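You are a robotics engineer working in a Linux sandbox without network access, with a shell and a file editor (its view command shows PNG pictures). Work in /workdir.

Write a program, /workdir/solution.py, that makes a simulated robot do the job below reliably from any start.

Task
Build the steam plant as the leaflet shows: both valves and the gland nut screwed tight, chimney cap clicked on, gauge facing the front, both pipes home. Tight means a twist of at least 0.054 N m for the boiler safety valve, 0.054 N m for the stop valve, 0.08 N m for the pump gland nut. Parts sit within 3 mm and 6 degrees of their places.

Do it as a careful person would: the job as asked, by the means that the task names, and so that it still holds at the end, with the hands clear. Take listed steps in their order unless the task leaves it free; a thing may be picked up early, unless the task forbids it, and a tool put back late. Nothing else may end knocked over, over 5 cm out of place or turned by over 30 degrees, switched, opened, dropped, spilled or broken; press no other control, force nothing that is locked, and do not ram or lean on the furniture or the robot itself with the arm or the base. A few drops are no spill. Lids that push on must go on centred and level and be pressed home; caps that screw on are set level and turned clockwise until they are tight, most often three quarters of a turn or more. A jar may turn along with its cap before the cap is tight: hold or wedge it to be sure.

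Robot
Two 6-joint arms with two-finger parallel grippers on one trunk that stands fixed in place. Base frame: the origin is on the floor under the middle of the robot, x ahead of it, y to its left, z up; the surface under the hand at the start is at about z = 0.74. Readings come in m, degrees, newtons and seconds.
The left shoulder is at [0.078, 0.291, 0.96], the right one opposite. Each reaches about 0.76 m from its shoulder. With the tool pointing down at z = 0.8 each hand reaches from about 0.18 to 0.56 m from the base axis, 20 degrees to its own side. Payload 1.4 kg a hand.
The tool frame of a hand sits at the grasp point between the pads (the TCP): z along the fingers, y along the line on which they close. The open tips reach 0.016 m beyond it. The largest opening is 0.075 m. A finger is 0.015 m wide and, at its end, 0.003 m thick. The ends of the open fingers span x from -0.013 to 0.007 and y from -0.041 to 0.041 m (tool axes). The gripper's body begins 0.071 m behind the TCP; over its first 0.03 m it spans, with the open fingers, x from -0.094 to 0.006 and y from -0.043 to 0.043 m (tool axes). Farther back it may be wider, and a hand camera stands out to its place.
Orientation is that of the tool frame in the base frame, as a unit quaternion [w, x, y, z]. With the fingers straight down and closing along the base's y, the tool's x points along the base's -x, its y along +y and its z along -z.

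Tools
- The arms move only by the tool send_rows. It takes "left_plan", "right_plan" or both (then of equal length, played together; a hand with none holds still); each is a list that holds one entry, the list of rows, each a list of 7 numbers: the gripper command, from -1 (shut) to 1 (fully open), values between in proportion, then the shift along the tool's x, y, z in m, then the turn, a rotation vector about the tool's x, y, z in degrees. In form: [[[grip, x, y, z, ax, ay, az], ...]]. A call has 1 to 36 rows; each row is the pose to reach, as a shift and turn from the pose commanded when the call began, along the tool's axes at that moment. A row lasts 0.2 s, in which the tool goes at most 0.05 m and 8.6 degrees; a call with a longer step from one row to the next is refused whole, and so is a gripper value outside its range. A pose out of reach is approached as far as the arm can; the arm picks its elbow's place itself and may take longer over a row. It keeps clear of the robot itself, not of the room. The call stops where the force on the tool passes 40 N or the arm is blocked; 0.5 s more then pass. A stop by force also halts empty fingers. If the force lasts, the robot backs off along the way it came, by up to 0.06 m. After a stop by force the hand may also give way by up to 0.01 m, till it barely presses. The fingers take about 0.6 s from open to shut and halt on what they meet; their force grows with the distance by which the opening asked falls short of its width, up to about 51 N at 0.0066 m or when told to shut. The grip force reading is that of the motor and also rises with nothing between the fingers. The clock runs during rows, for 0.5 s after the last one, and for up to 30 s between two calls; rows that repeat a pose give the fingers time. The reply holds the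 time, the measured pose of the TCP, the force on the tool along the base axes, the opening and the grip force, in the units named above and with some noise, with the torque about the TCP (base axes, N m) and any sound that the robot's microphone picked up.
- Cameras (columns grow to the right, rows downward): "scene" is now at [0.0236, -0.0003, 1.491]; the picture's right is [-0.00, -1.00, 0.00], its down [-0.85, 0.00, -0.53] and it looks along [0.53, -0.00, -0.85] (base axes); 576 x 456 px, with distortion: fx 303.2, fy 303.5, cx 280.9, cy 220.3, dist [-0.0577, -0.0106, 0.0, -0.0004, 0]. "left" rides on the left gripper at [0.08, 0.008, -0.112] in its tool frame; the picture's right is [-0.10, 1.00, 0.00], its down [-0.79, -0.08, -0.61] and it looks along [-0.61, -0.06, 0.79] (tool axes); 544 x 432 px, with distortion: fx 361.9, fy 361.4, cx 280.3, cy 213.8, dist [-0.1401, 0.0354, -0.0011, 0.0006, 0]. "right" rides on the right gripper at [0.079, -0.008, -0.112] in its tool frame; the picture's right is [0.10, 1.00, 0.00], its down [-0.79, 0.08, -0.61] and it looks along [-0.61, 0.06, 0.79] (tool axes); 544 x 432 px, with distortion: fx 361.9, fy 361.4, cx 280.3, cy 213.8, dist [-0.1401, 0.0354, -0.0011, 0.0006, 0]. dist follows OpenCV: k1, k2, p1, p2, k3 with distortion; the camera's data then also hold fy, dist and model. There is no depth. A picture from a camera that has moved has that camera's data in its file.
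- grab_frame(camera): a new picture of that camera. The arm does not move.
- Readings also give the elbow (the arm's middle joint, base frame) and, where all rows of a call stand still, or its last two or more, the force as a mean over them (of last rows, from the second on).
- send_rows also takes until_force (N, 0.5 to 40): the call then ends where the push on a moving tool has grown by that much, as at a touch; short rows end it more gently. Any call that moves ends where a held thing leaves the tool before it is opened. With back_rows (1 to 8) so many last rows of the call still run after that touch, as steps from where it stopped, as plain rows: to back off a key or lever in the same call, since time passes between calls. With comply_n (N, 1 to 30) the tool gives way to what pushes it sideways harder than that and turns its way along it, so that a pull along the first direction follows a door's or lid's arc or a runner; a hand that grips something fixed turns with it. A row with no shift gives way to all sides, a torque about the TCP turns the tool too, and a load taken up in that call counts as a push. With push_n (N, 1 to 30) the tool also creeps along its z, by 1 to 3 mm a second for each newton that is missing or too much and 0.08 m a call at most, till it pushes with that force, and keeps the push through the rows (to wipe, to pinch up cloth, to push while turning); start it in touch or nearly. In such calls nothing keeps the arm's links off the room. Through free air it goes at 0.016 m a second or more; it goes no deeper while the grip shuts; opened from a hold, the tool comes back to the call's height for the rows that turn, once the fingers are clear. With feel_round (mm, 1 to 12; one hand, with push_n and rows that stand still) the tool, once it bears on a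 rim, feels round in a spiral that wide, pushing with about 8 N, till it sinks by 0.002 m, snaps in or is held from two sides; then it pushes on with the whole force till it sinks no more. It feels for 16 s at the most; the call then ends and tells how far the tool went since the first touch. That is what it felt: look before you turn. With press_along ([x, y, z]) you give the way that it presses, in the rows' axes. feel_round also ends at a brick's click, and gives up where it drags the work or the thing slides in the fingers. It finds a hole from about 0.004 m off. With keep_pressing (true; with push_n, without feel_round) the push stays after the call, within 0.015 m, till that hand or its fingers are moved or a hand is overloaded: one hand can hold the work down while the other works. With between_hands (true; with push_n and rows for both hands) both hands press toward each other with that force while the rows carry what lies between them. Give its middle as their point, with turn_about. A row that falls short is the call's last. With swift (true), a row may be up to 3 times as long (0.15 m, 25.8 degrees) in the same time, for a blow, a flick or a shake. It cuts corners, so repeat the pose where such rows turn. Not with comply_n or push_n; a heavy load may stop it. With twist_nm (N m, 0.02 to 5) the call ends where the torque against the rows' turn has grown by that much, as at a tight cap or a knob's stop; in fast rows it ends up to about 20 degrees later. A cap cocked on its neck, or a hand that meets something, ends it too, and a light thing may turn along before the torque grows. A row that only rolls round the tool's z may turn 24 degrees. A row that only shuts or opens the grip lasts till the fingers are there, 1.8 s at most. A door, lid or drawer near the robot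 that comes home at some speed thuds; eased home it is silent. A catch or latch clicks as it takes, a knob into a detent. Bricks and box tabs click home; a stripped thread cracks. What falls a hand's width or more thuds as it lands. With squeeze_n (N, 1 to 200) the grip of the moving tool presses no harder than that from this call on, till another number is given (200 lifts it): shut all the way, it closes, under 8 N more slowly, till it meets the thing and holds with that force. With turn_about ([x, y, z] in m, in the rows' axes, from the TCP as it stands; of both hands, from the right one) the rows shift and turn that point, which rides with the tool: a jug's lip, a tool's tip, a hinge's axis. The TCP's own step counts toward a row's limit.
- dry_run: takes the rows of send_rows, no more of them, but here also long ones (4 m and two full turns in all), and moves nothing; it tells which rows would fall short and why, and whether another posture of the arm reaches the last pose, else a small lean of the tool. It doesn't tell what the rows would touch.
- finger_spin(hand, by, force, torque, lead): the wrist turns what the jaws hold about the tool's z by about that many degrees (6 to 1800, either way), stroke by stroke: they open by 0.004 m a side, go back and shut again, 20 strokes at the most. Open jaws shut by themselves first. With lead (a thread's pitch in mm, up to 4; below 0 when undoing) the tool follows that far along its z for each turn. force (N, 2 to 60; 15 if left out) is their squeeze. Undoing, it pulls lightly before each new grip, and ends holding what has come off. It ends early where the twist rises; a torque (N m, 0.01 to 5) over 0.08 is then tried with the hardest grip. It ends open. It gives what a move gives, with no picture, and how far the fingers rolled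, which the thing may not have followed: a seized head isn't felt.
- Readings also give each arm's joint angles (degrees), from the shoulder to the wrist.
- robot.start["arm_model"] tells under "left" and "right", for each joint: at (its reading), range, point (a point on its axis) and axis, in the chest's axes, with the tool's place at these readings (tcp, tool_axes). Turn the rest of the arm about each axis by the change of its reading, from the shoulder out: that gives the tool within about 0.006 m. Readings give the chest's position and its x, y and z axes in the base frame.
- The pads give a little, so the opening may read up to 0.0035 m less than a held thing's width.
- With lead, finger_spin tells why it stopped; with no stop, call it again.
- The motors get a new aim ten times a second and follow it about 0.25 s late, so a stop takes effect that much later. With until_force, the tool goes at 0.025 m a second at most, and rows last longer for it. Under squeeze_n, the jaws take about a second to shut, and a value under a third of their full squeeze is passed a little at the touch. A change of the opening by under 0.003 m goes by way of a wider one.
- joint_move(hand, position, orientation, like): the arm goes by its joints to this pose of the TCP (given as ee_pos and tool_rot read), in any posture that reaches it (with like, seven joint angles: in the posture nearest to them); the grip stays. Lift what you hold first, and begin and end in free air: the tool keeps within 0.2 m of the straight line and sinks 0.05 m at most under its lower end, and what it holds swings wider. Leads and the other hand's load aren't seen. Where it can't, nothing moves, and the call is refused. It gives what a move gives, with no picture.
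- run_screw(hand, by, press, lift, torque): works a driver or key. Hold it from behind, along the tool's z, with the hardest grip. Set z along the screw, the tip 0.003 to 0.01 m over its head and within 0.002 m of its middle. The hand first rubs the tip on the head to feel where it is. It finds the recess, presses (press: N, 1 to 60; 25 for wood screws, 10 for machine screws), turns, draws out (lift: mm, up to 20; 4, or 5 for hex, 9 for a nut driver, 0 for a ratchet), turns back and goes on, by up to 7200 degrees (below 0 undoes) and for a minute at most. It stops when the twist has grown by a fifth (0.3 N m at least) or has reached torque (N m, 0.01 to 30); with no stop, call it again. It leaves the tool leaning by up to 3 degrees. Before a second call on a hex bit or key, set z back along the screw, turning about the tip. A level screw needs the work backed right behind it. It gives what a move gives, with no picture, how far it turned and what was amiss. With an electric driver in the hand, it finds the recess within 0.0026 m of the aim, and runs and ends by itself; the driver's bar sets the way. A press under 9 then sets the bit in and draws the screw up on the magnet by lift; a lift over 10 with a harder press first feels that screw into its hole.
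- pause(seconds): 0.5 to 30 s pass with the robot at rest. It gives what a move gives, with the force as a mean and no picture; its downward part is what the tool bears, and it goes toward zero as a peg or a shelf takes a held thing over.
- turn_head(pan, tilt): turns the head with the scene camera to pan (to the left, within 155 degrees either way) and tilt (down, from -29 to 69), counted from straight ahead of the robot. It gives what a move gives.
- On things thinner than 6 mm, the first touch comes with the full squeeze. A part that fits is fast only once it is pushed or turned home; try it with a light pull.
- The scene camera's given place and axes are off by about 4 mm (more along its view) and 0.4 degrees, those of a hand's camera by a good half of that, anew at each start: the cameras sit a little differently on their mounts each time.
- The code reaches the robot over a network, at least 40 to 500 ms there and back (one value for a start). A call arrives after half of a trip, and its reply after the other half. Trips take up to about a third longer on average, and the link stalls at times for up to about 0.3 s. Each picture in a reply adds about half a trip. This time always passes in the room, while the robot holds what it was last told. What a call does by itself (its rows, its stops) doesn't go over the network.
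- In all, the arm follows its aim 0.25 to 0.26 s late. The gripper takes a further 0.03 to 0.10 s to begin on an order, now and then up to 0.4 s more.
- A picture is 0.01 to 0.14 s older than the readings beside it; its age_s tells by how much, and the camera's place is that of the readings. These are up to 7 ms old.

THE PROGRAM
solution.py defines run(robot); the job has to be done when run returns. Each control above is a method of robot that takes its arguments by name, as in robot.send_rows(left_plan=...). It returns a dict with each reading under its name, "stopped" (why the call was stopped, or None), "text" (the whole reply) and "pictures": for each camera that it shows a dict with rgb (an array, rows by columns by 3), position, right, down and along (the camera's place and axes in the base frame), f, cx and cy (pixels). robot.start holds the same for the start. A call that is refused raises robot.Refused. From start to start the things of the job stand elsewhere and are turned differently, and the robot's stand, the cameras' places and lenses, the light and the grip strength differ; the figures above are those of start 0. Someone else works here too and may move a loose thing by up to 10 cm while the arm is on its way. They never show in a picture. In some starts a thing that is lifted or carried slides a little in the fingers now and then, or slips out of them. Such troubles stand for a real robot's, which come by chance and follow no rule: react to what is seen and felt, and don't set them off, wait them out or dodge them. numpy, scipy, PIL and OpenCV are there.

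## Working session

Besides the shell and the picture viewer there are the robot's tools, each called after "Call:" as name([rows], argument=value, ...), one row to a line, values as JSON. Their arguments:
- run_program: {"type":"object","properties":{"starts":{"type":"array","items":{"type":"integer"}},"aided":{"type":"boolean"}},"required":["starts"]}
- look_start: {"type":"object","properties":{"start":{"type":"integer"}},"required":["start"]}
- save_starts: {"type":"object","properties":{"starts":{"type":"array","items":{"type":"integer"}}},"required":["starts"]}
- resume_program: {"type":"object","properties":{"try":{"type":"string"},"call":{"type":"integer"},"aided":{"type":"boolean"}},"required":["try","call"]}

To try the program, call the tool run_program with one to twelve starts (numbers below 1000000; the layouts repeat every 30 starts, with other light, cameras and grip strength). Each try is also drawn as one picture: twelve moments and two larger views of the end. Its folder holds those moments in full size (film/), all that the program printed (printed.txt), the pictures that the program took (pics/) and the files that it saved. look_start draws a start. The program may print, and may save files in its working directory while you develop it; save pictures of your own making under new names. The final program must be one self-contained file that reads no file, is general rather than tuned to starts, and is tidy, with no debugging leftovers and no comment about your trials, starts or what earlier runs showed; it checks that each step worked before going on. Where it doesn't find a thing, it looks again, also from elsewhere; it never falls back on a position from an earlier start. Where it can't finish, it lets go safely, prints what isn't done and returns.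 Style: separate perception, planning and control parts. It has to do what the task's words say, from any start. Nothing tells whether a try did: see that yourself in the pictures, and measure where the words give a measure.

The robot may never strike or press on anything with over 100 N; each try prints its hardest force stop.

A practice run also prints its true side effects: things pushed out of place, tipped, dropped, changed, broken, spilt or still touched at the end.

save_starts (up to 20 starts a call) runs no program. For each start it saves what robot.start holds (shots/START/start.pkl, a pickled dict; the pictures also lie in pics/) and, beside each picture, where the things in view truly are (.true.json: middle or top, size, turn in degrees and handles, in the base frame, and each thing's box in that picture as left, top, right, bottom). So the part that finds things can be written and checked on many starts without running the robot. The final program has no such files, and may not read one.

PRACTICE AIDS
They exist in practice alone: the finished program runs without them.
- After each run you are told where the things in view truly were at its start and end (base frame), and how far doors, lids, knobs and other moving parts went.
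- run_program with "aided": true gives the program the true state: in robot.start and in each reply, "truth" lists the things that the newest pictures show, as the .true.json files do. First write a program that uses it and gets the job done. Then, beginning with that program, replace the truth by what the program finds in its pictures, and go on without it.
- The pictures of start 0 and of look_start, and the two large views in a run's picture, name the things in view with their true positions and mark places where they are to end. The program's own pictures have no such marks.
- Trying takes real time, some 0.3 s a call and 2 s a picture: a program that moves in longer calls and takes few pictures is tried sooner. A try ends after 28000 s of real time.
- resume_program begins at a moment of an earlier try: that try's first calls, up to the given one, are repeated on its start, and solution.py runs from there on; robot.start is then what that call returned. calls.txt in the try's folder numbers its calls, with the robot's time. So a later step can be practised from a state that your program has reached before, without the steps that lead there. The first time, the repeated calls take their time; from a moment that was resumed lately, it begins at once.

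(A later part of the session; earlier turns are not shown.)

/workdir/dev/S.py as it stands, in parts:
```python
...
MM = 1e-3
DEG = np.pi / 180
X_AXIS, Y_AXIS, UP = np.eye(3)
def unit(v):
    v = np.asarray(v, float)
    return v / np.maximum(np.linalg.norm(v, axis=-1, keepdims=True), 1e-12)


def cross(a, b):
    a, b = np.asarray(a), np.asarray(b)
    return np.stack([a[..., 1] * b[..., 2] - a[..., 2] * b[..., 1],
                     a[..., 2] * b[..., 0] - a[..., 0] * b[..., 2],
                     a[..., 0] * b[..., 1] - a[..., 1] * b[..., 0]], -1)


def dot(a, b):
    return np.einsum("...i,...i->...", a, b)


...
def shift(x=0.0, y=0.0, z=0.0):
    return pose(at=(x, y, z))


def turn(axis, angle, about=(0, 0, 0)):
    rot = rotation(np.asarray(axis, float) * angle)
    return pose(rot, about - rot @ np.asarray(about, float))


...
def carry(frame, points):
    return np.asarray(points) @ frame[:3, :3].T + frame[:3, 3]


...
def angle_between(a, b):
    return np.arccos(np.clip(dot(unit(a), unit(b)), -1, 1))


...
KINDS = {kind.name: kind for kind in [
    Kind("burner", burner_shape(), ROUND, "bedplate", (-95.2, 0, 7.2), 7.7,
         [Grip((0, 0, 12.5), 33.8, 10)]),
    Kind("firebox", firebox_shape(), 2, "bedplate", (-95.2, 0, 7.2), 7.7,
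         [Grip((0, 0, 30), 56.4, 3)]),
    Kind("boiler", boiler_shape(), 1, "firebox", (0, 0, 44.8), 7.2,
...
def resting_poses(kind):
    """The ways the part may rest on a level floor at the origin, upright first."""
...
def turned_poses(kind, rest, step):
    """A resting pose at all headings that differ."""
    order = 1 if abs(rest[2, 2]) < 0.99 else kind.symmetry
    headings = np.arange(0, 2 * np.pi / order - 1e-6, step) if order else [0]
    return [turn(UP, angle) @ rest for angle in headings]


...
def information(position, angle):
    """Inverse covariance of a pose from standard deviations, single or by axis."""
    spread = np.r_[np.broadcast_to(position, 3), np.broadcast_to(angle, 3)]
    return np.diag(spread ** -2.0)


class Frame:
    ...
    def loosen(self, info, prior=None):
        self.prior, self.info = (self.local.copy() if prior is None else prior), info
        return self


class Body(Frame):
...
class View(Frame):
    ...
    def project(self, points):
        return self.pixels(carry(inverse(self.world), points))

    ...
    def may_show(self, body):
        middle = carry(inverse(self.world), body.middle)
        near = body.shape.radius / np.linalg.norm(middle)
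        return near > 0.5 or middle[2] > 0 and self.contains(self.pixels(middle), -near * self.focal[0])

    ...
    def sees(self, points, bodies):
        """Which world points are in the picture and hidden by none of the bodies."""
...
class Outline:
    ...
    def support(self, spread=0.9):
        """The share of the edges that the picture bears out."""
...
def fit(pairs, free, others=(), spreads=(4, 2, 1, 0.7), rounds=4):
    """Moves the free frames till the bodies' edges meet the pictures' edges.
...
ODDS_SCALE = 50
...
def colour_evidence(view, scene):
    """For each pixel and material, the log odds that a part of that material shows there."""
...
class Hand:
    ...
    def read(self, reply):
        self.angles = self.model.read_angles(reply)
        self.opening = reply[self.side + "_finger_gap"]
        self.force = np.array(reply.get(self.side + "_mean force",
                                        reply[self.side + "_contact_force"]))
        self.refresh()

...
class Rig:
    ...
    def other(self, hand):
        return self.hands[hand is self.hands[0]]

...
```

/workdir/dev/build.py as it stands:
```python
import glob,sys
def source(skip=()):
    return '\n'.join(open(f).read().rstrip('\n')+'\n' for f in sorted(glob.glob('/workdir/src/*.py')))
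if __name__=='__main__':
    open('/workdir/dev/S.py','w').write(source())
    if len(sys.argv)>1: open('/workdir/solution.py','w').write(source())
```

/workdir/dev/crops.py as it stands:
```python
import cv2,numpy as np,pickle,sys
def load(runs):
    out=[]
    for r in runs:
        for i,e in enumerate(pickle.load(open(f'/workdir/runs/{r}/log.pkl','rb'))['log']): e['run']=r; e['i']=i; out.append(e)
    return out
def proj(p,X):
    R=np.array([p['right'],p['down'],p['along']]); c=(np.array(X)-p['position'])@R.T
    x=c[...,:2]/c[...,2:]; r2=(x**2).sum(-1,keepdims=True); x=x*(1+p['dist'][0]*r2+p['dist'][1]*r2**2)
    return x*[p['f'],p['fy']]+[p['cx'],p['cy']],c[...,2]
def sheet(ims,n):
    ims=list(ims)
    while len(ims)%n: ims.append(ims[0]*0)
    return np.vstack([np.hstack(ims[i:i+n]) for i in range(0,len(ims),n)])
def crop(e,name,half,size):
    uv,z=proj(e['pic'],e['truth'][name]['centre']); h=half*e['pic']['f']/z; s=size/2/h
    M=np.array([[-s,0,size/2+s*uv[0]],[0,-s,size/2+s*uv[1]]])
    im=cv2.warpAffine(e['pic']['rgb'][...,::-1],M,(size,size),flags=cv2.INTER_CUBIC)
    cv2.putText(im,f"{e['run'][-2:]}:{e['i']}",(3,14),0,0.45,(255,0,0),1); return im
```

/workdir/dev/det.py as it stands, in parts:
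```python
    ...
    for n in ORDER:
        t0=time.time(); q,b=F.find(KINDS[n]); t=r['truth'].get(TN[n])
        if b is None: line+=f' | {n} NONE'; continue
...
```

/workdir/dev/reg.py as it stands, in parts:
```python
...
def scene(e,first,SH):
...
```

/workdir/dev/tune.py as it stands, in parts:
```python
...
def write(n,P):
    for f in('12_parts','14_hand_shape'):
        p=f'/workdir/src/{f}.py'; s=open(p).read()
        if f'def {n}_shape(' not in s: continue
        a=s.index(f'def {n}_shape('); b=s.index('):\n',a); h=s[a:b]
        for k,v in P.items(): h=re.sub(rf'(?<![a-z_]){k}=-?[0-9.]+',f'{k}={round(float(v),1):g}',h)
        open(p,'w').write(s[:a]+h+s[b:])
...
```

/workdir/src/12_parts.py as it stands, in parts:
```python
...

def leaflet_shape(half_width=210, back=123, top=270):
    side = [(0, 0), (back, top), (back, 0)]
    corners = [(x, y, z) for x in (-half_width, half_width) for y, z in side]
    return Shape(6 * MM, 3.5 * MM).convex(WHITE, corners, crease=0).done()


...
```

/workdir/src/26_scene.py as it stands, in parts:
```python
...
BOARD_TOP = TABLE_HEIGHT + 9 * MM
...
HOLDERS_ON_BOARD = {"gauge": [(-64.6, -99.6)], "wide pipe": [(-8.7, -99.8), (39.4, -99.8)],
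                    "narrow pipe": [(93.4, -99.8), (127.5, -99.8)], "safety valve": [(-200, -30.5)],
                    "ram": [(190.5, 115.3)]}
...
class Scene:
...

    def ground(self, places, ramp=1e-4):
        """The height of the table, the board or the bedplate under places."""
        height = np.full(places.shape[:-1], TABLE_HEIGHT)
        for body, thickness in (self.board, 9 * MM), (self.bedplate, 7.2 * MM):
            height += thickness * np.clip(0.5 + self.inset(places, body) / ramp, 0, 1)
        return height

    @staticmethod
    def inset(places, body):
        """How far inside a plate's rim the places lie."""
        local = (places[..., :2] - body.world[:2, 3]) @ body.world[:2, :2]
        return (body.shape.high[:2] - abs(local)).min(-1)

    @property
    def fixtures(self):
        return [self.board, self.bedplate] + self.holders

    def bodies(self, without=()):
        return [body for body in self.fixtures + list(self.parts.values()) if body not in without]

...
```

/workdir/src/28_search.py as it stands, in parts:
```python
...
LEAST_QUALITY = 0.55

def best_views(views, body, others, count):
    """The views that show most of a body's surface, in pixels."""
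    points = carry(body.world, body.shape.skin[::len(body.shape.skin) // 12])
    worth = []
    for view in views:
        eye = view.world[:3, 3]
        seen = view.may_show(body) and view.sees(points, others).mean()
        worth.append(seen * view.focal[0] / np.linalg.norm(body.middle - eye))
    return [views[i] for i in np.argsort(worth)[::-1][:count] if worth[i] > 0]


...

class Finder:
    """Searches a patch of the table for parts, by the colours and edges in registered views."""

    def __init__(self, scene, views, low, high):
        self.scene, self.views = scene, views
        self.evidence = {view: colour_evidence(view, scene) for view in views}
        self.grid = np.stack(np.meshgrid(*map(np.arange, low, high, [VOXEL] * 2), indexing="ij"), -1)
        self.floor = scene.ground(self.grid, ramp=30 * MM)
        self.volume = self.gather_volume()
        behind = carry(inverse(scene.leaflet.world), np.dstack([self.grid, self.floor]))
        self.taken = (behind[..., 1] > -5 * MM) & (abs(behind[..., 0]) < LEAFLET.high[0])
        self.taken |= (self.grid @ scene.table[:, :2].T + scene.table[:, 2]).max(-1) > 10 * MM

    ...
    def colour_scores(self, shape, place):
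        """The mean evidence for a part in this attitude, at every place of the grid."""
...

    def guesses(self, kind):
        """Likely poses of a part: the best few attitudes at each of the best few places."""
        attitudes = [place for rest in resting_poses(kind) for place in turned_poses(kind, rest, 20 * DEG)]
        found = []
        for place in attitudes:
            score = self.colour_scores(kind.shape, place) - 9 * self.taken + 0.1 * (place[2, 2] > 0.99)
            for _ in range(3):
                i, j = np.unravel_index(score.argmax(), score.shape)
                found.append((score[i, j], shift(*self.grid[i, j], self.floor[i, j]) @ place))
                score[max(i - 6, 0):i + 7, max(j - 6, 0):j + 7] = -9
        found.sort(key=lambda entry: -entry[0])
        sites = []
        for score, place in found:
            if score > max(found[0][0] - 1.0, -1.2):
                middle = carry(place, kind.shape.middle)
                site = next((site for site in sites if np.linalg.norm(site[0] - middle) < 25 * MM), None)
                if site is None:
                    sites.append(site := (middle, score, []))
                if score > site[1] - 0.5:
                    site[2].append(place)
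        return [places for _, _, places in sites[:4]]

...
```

View /tmp/a.png

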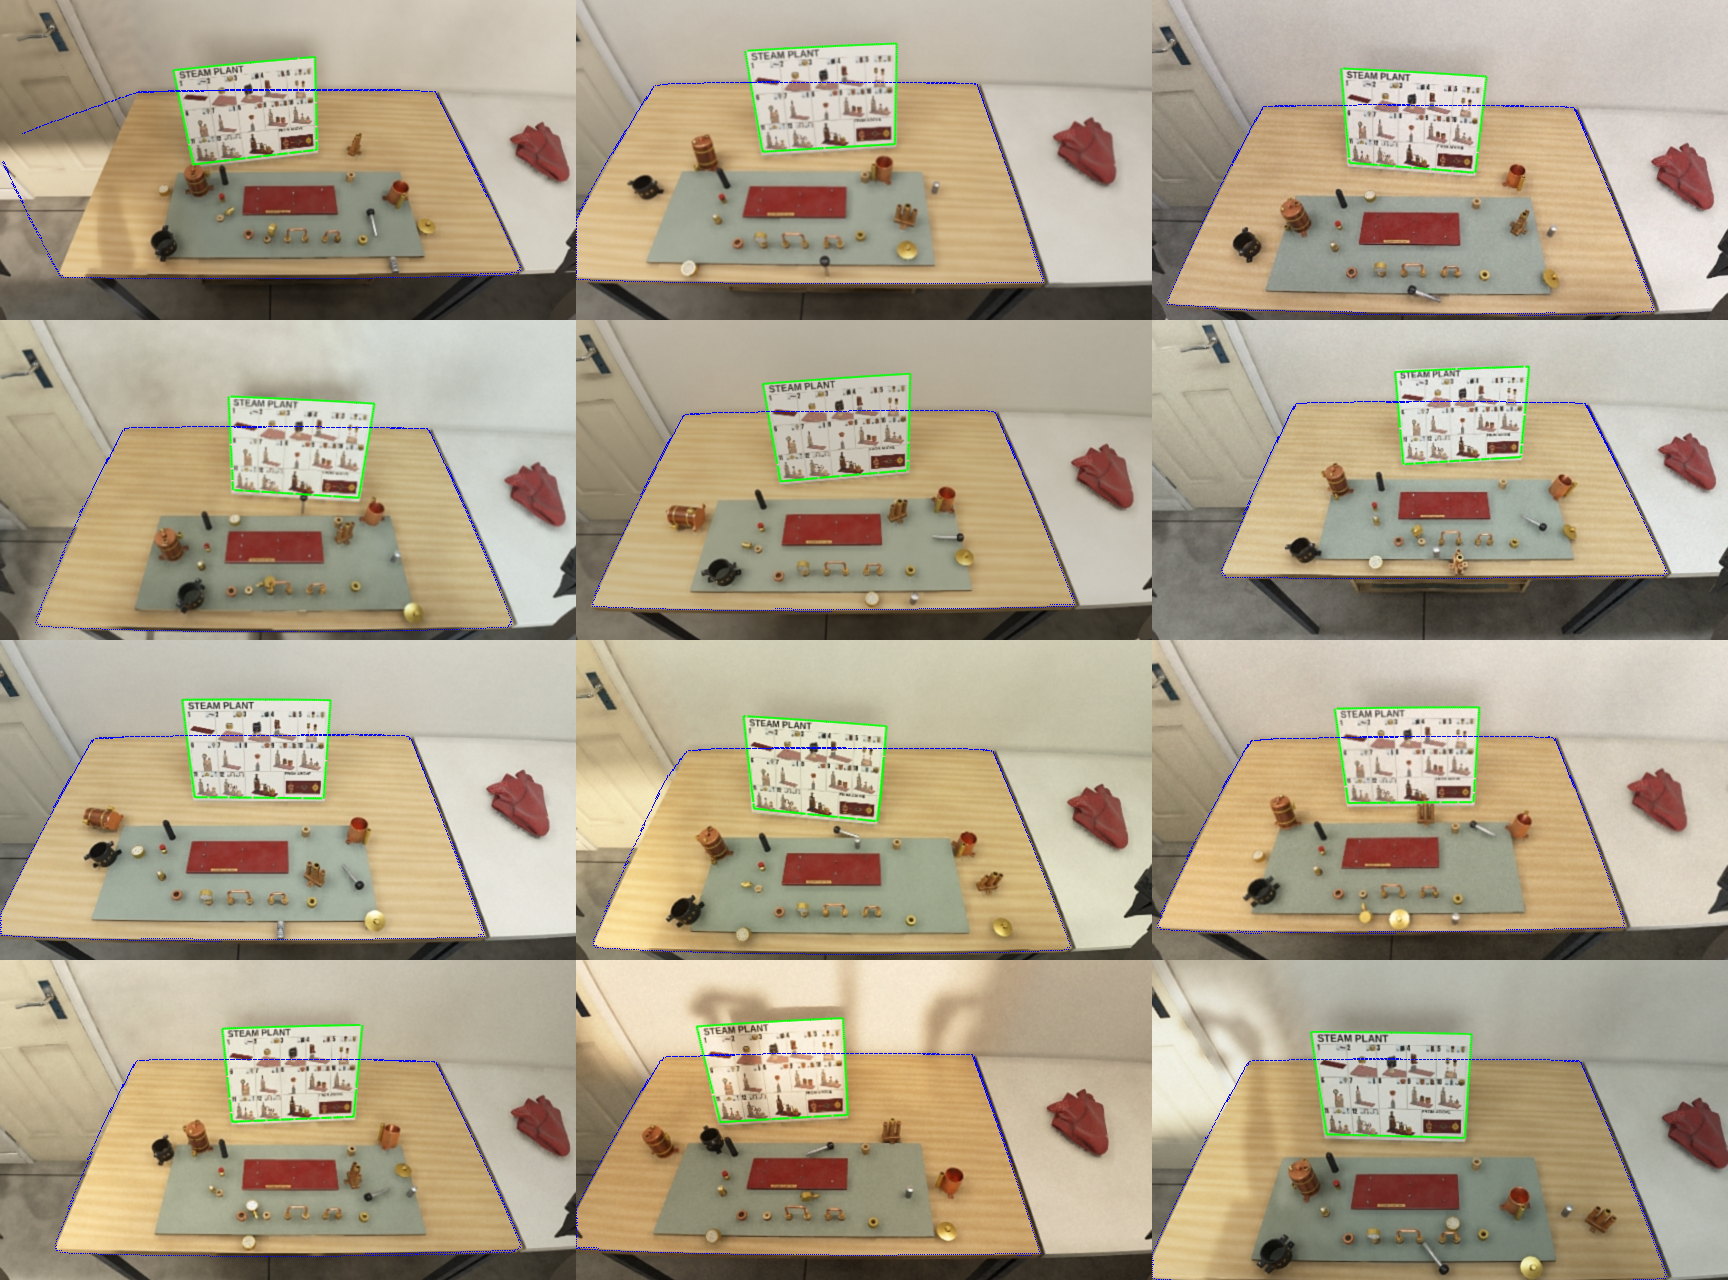

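```bash
cd /workdir/dev; python3 - <<'E'
import cv2,numpy as np
from crops import sheet
t=[]
for s in(3,8,10,12,20,21,24,29):
    im=cv2.imread(f'/tmp/det{s}.png')
    t+=[im[y:y+200,x:x+200] for y in range(0,im.shape[0],200) for x in range(0,1600,200) if im[y:y+200,x:x+200].any()]
cv2.imwrite('/tmp/a.png',sheet(t,8))
E
```

```text
(no output)
```

View /tmp/a.png

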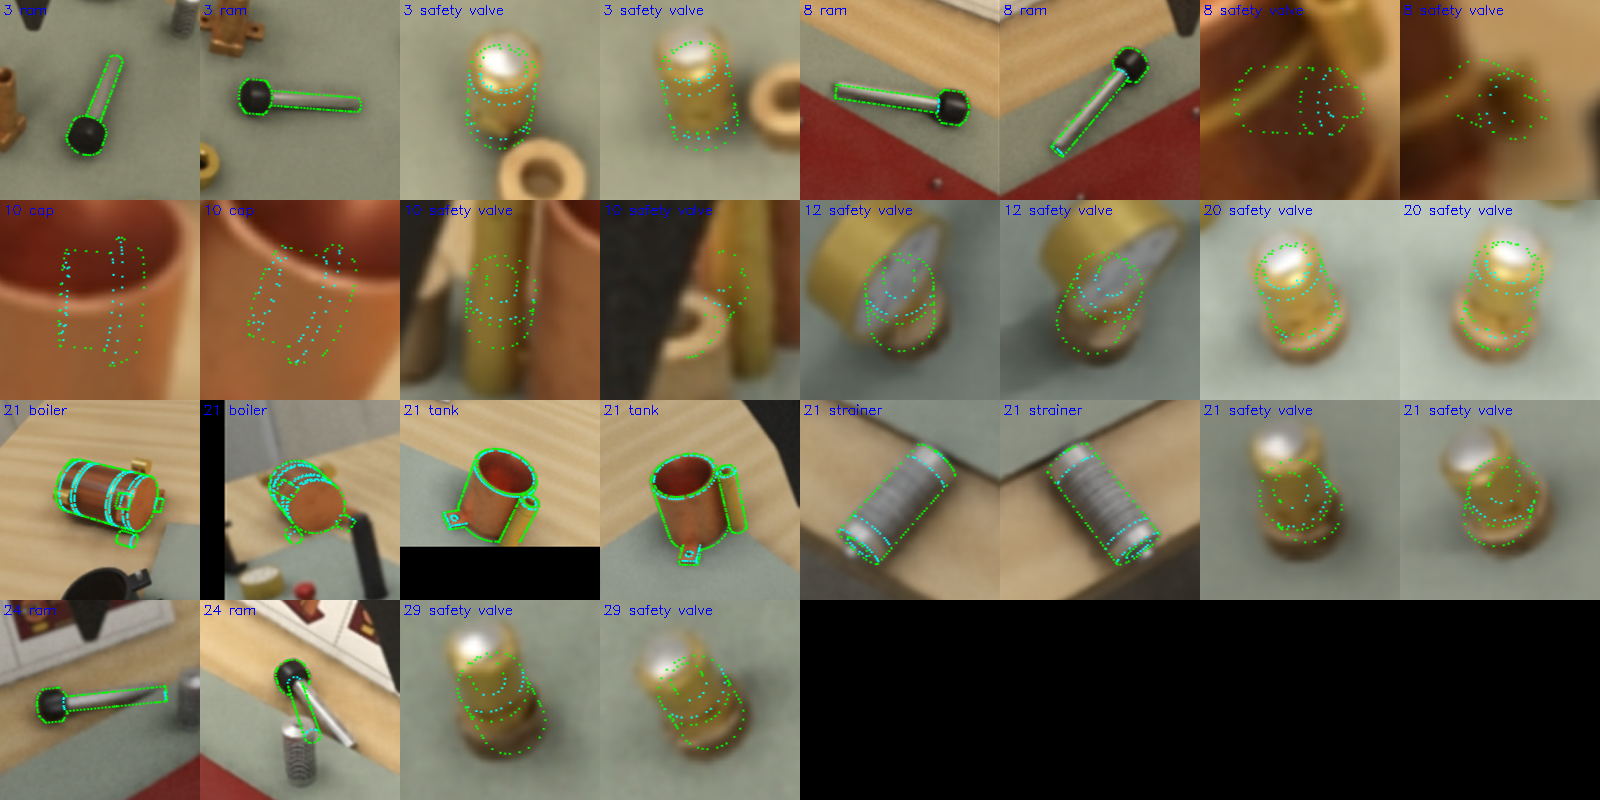

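```bash
cd /workdir; python3 - <<'E'
p='src/12_parts.py'; s=open(p).read()
s=s.replace("back=123, top=270","back=130, top=274")
open(p,'w').write(s)
p='src/26_scene.py'; s=open(p).read()
s=s.replace('''    @staticmethod
    def inset(''','''    def in_holder(self, name):
        """The pose of a part that stands in the holder made for it."""
        middle = np.mean(HOLDERS_ON_BOARD[name], 0) * MM
        return self.board.world @ shift(*middle, 12 * MM)

    def set_down(self, shape, place):
        """A pose raised or lowered till the part rests on the ground or in a holder."""
        points = carry(place, shape.skin if place[2, 2] < 0.999 else shape.hull)
        lowest = points[points[:, 2].argmin()]
        if any(np.linalg.norm((lowest - holder.middle)[:2]) < 7 * MM for holder in self.holders):
            return shift(z=BOARD_TOP + 3 * MM - lowest[2]) @ place
        return shift(z=(self.ground(points) - points[:, 2]).max()) @ place

    @staticmethod
    def inset(''')
open(p,'w').write(s)
p='src/28_search.py'; s=open(p).read()
a=s.index("def best_views"); b=s.index("class Finder")
s=s[:a]+'''def shown_share(view, body, others):
    points = carry(body.world, body.shape.skin[::len(body.shape.skin) // 16])
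    return view.sees(points, others).mean() if view.may_show(body) else 0.0


def best_views(views, body, others, count):
    """Views that show the body large and from different sides."""
    sights = np.array([view.world[:3, 3] - body.middle for view in views])
    worth = np.array([shown_share(view, body, others) * view.focal[0] for view in views])
    worth, chosen = worth / np.linalg.norm(sights, axis=1), []
    while len(chosen) < count and worth.max() > 0:
        chosen.append(views[worth.argmax()])
        worth *= np.minimum(angle_between(sights, sights[worth.argmax()]) / (40 * DEG), 1) ** 0.5
        worth[views.index(chosen[-1])] = 0
    return chosen


def neighbours(body, bodies, reach=0.12):
    return [other for other in bodies if other.name != body.name
            and np.linalg.norm(other.middle - body.middle) < reach + other.shape.radius < 0.3]


def edge_support(outlines):
    outlines = list(outlines)
    return sum(o.support() * len(o) for o in outlines) / (sum(map(len, outlines)) + 10)


def loosen_on_floor(scene, body, distance, angle):
    """Frees a resting body to slide, turn and roll; over a step it may also lean."""
    rot, level = body.world[:3, :3], np.ptp(scene.ground(carry(body.world, body.shape.hull))) < MM
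    turning = (angle ** 2 * (np.outer(UP, UP) + np.outer(rot[:, 2], rot[:, 2]))
               + (2 * DEG if level else angle) ** 2 * np.eye(3))
    info = information([distance, distance, MM if level else 2 * MM], 1.0)
    info[3:, 3:] = np.linalg.inv(turning)
    to_world = np.kron(np.eye(2), rot)
    to_world[:3, 3:] = cross(np.eye(3), body.middle - body.world[:3, 3]).T @ rot
    body.loosen(to_world.T @ info @ to_world)


class Judge:
    """Fits resting parts to registered views and rates the outcome by edges and colours."""

    def __init__(self, scene, views):
        self.scene, self.views = scene, views
        self.evidence = {view: colour_evidence(view, scene) for view in views}

    def colour_match(self, body, views, others):
        """The mean evidence over what the views show of a body."""
        shape, world = body.shape, body.world
        sample = slice(None, None, len(shape.skin) // 200 + 1)
        normals = shape.skin_normal[sample] @ world[:3, :3].T
        points = carry(world, shape.skin[sample]) + 0.4 * MM * normals
        total, weights = 0.0, 1e-9
        for view in views:
            sight = view.world[:3, 3] - points
            weight = dot(normals, unit(sight)) / np.linalg.norm(sight, axis=1)
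            index = np.flatnonzero(weight > 0)
            index = index[view.sees(points[index], others + [body])]
            u, v = np.int32(view.project(points[index]).T + 0.5)
            total += self.evidence[view][v, u, shape.material[sample][index]] @ weight[index]
            weights += weight[index].sum()
        return total / weights / ODDS_SCALE

    def try_pose(self, kind, place, views, others, stages):
        """Fits a part from a first pose; the body's quality tells how good it then looks."""
        body = Body(kind.name, kind.shape, place)
        for spreads in stages:
            body.local = self.scene.set_down(kind.shape, body.local)
            loosen_on_floor(self.scene, body, 6 * MM, 15 * DEG)
            outlines, _ = fit([(view, body) for view in views], [body], others, spreads, rounds=3)
        gap = abs(self.scene.set_down(kind.shape, body.local) - body.local)[2, 3]
        body.quality = (edge_support(outlines.values()) + 0.15 * self.colour_match(body, views, others)
                        - 0.02 * max(gap / MM - 2, 0) + 0.04 * np.clip(body.local[2, 2] * 2, -1, 1))
        return body

    def variants(self, kind, place):
        """Poses that are easily mistaken for this one: spun, end for end, or leaning off the board."""
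        middle = carry(place, kind.shape.middle)
        spins = np.arange(0, 360 / kind.symmetry, 30) * DEG if kind.symmetry else [0]
        ends = [place] if place[2, 2] > 0.8 else [
            place, turn(UP if place[2, 2] > -0.8 else X_AXIS, np.pi, middle) @ place]
        places = [end @ turn(UP, spin) for end in ends for spin in spins]
        inset = [self.scene.inset(middle + step * MM, self.scene.board) for step in np.eye(3)]
        if abs(inset[2]) < kind.shape.radius and place[2, 2] > 0.8:
            level = turn(unit(cross(place[:3, 2], UP)), angle_between(place[:3, 2], UP), middle) @ place
            steepest = np.arctan2(18 * MM, np.ptp(kind.shape.hull[:, 1]))
            hinge = cross(unit(np.subtract(inset, inset[2])), UP)
            places += [turn(hinge, share * steepest, middle) @ level for share in (0, 0.5, 0.9)]
        return places

    def best_of(self, kind, places):
        """The best-looking body from first poses at one site, or None if the site is hidden."""
        probe = Body(kind.name, kind.shape, places[0])
        others = neighbours(probe, self.scene.bodies())
        views = best_views(self.views, probe, others, 4)
        if not views or max(shown_share(view, probe, others) for view in views) < 0.4:
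            return None
        rough = lambda starts: by_quality(
            self.try_pose(kind, place, views[:2], others, [(5, 2.5)]) for place in starts)
        firsts = rough(places)
        seconds = by_quality(rough(self.variants(kind, firsts[0].local)) + firsts[1:])
        return by_quality(self.try_pose(kind, body.local, views, others, [(3, 1.5), (1, 0.7)])
                          for body in seconds[:3])[0]


def by_quality(bodies):
    return sorted((body for body in bodies if body), key=lambda body: -body.quality)


class Finder(Judge):
    """Searches a patch of the table for parts."""

    def __init__(self, scene, views, low, high):
        super().__init__(scene, views)
'''+s[s.index("        self.grid = np.stack"):s.index("    def guesses")]+'''    def sites(self, kind):
        """Likely poses of a part, grouped by place, the best first."""
        attitudes = [place for rest in resting_poses(kind) for place in turned_poses(kind, rest, 20 * DEG)]
        found = []
        for place in attitudes:
            score = self.colour_scores(kind.shape, place) - 9 * self.taken + 0.15 * place[2, 2]
            for _ in range(5):
                i, j = np.unravel_index(score.argmax(), score.shape)
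                found.append((score[i, j], shift(*self.grid[i, j], self.floor[i, j]) @ place))
                score[max(i - 6, 0):i + 7, max(j - 6, 0):j + 7] = -9
        sites = []
        for score, place in sorted(found, key=lambda entry: -entry[0]):
            middle = carry(place, kind.shape.middle)
            site = next((site for site in sites if np.linalg.norm(site[0] - middle) < 25 * MM), None)
            if site is None and score > -1.2:
                sites.append((middle, [place]))
            elif site is not None and len(site[1]) < 8:
                site[1].append(place)
        return [places for _, places in sites[:8]]

    def find(self, kind):
        """The best-looking pose of a part, or None if nothing looks like it."""
        sites = self.sites(kind)
        if kind.name in HOLDERS_ON_BOARD:
            sites.insert(1, [self.scene.in_holder(kind.name)])
        found = []
        for count, places in enumerate(sites, 1):
            found = by_quality(found + [self.best_of(kind, places)])
            if found and found[0].quality > 1.05 - 0.07 * count:
                break
        return found[0] if found and found[0].quality > LEAST_QUALITY else None
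'''
open(p,'w').write(s)
p='dev/det.py'; s=open(p).read()
s=s.replace("q,b=F.find(KINDS[n]);","b=F.find(KINDS[n]); q=b and b.quality;")
open(p,'w').write(s)
E
cat > dev/detall.sh <<'E'
cd /workdir/dev; rm -f /tmp/det*.png; python3 det.py 1 2 3 8 10 12 > /tmp/d1 & python3 det.py 9 15 20 21 24 29 >/tmp/d2; wait
cat /tmp/d1 /tmp/d2 | tr '|' '\n' | grep -E '!!|NONE|vol| 0\.[0-7][0-9] ' | tr '\n' '|'
python3 - <<'F'
import cv2,glob
from crops import sheet
t=[]
for f in sorted(glob.glob('/tmp/det*.png')):
    im=cv2.imread(f); t+=[im[y:y+200,x:x+200] for y in range(0,im.shape[0],200) for x in range(0,1600,200) if im[y:y+200,x:x+200].any()]
cv2.imwrite('/tmp/a.png',sheet(t,8))
F
E
python3 dev/build.py; time bash dev/detall.sh
```

```text
1 vol 2.9 |2 vol 3.4 |3 vol 3.3 |8 vol 3.3 | ram 0.86 0.6s !!e2.5 t82/85 y0 |10 vol 3.5 |12 vol 3.3 |9 vol 2.9 |15 vol 3.6 |20 vol 3.4 |21 vol 3.3 | tank 0.77 3.3s !!e5.2 t1/0 y-0 | strainer 0.82 0.9s !!e3.8 t90/90 y0 |24 vol 3.3 | ram 0.89 0.6s !!e1.1 t89/85 y0 |29 vol 3.4 |
real	1m29.393s
user	2m49.323s
sys	0m0.747s
```

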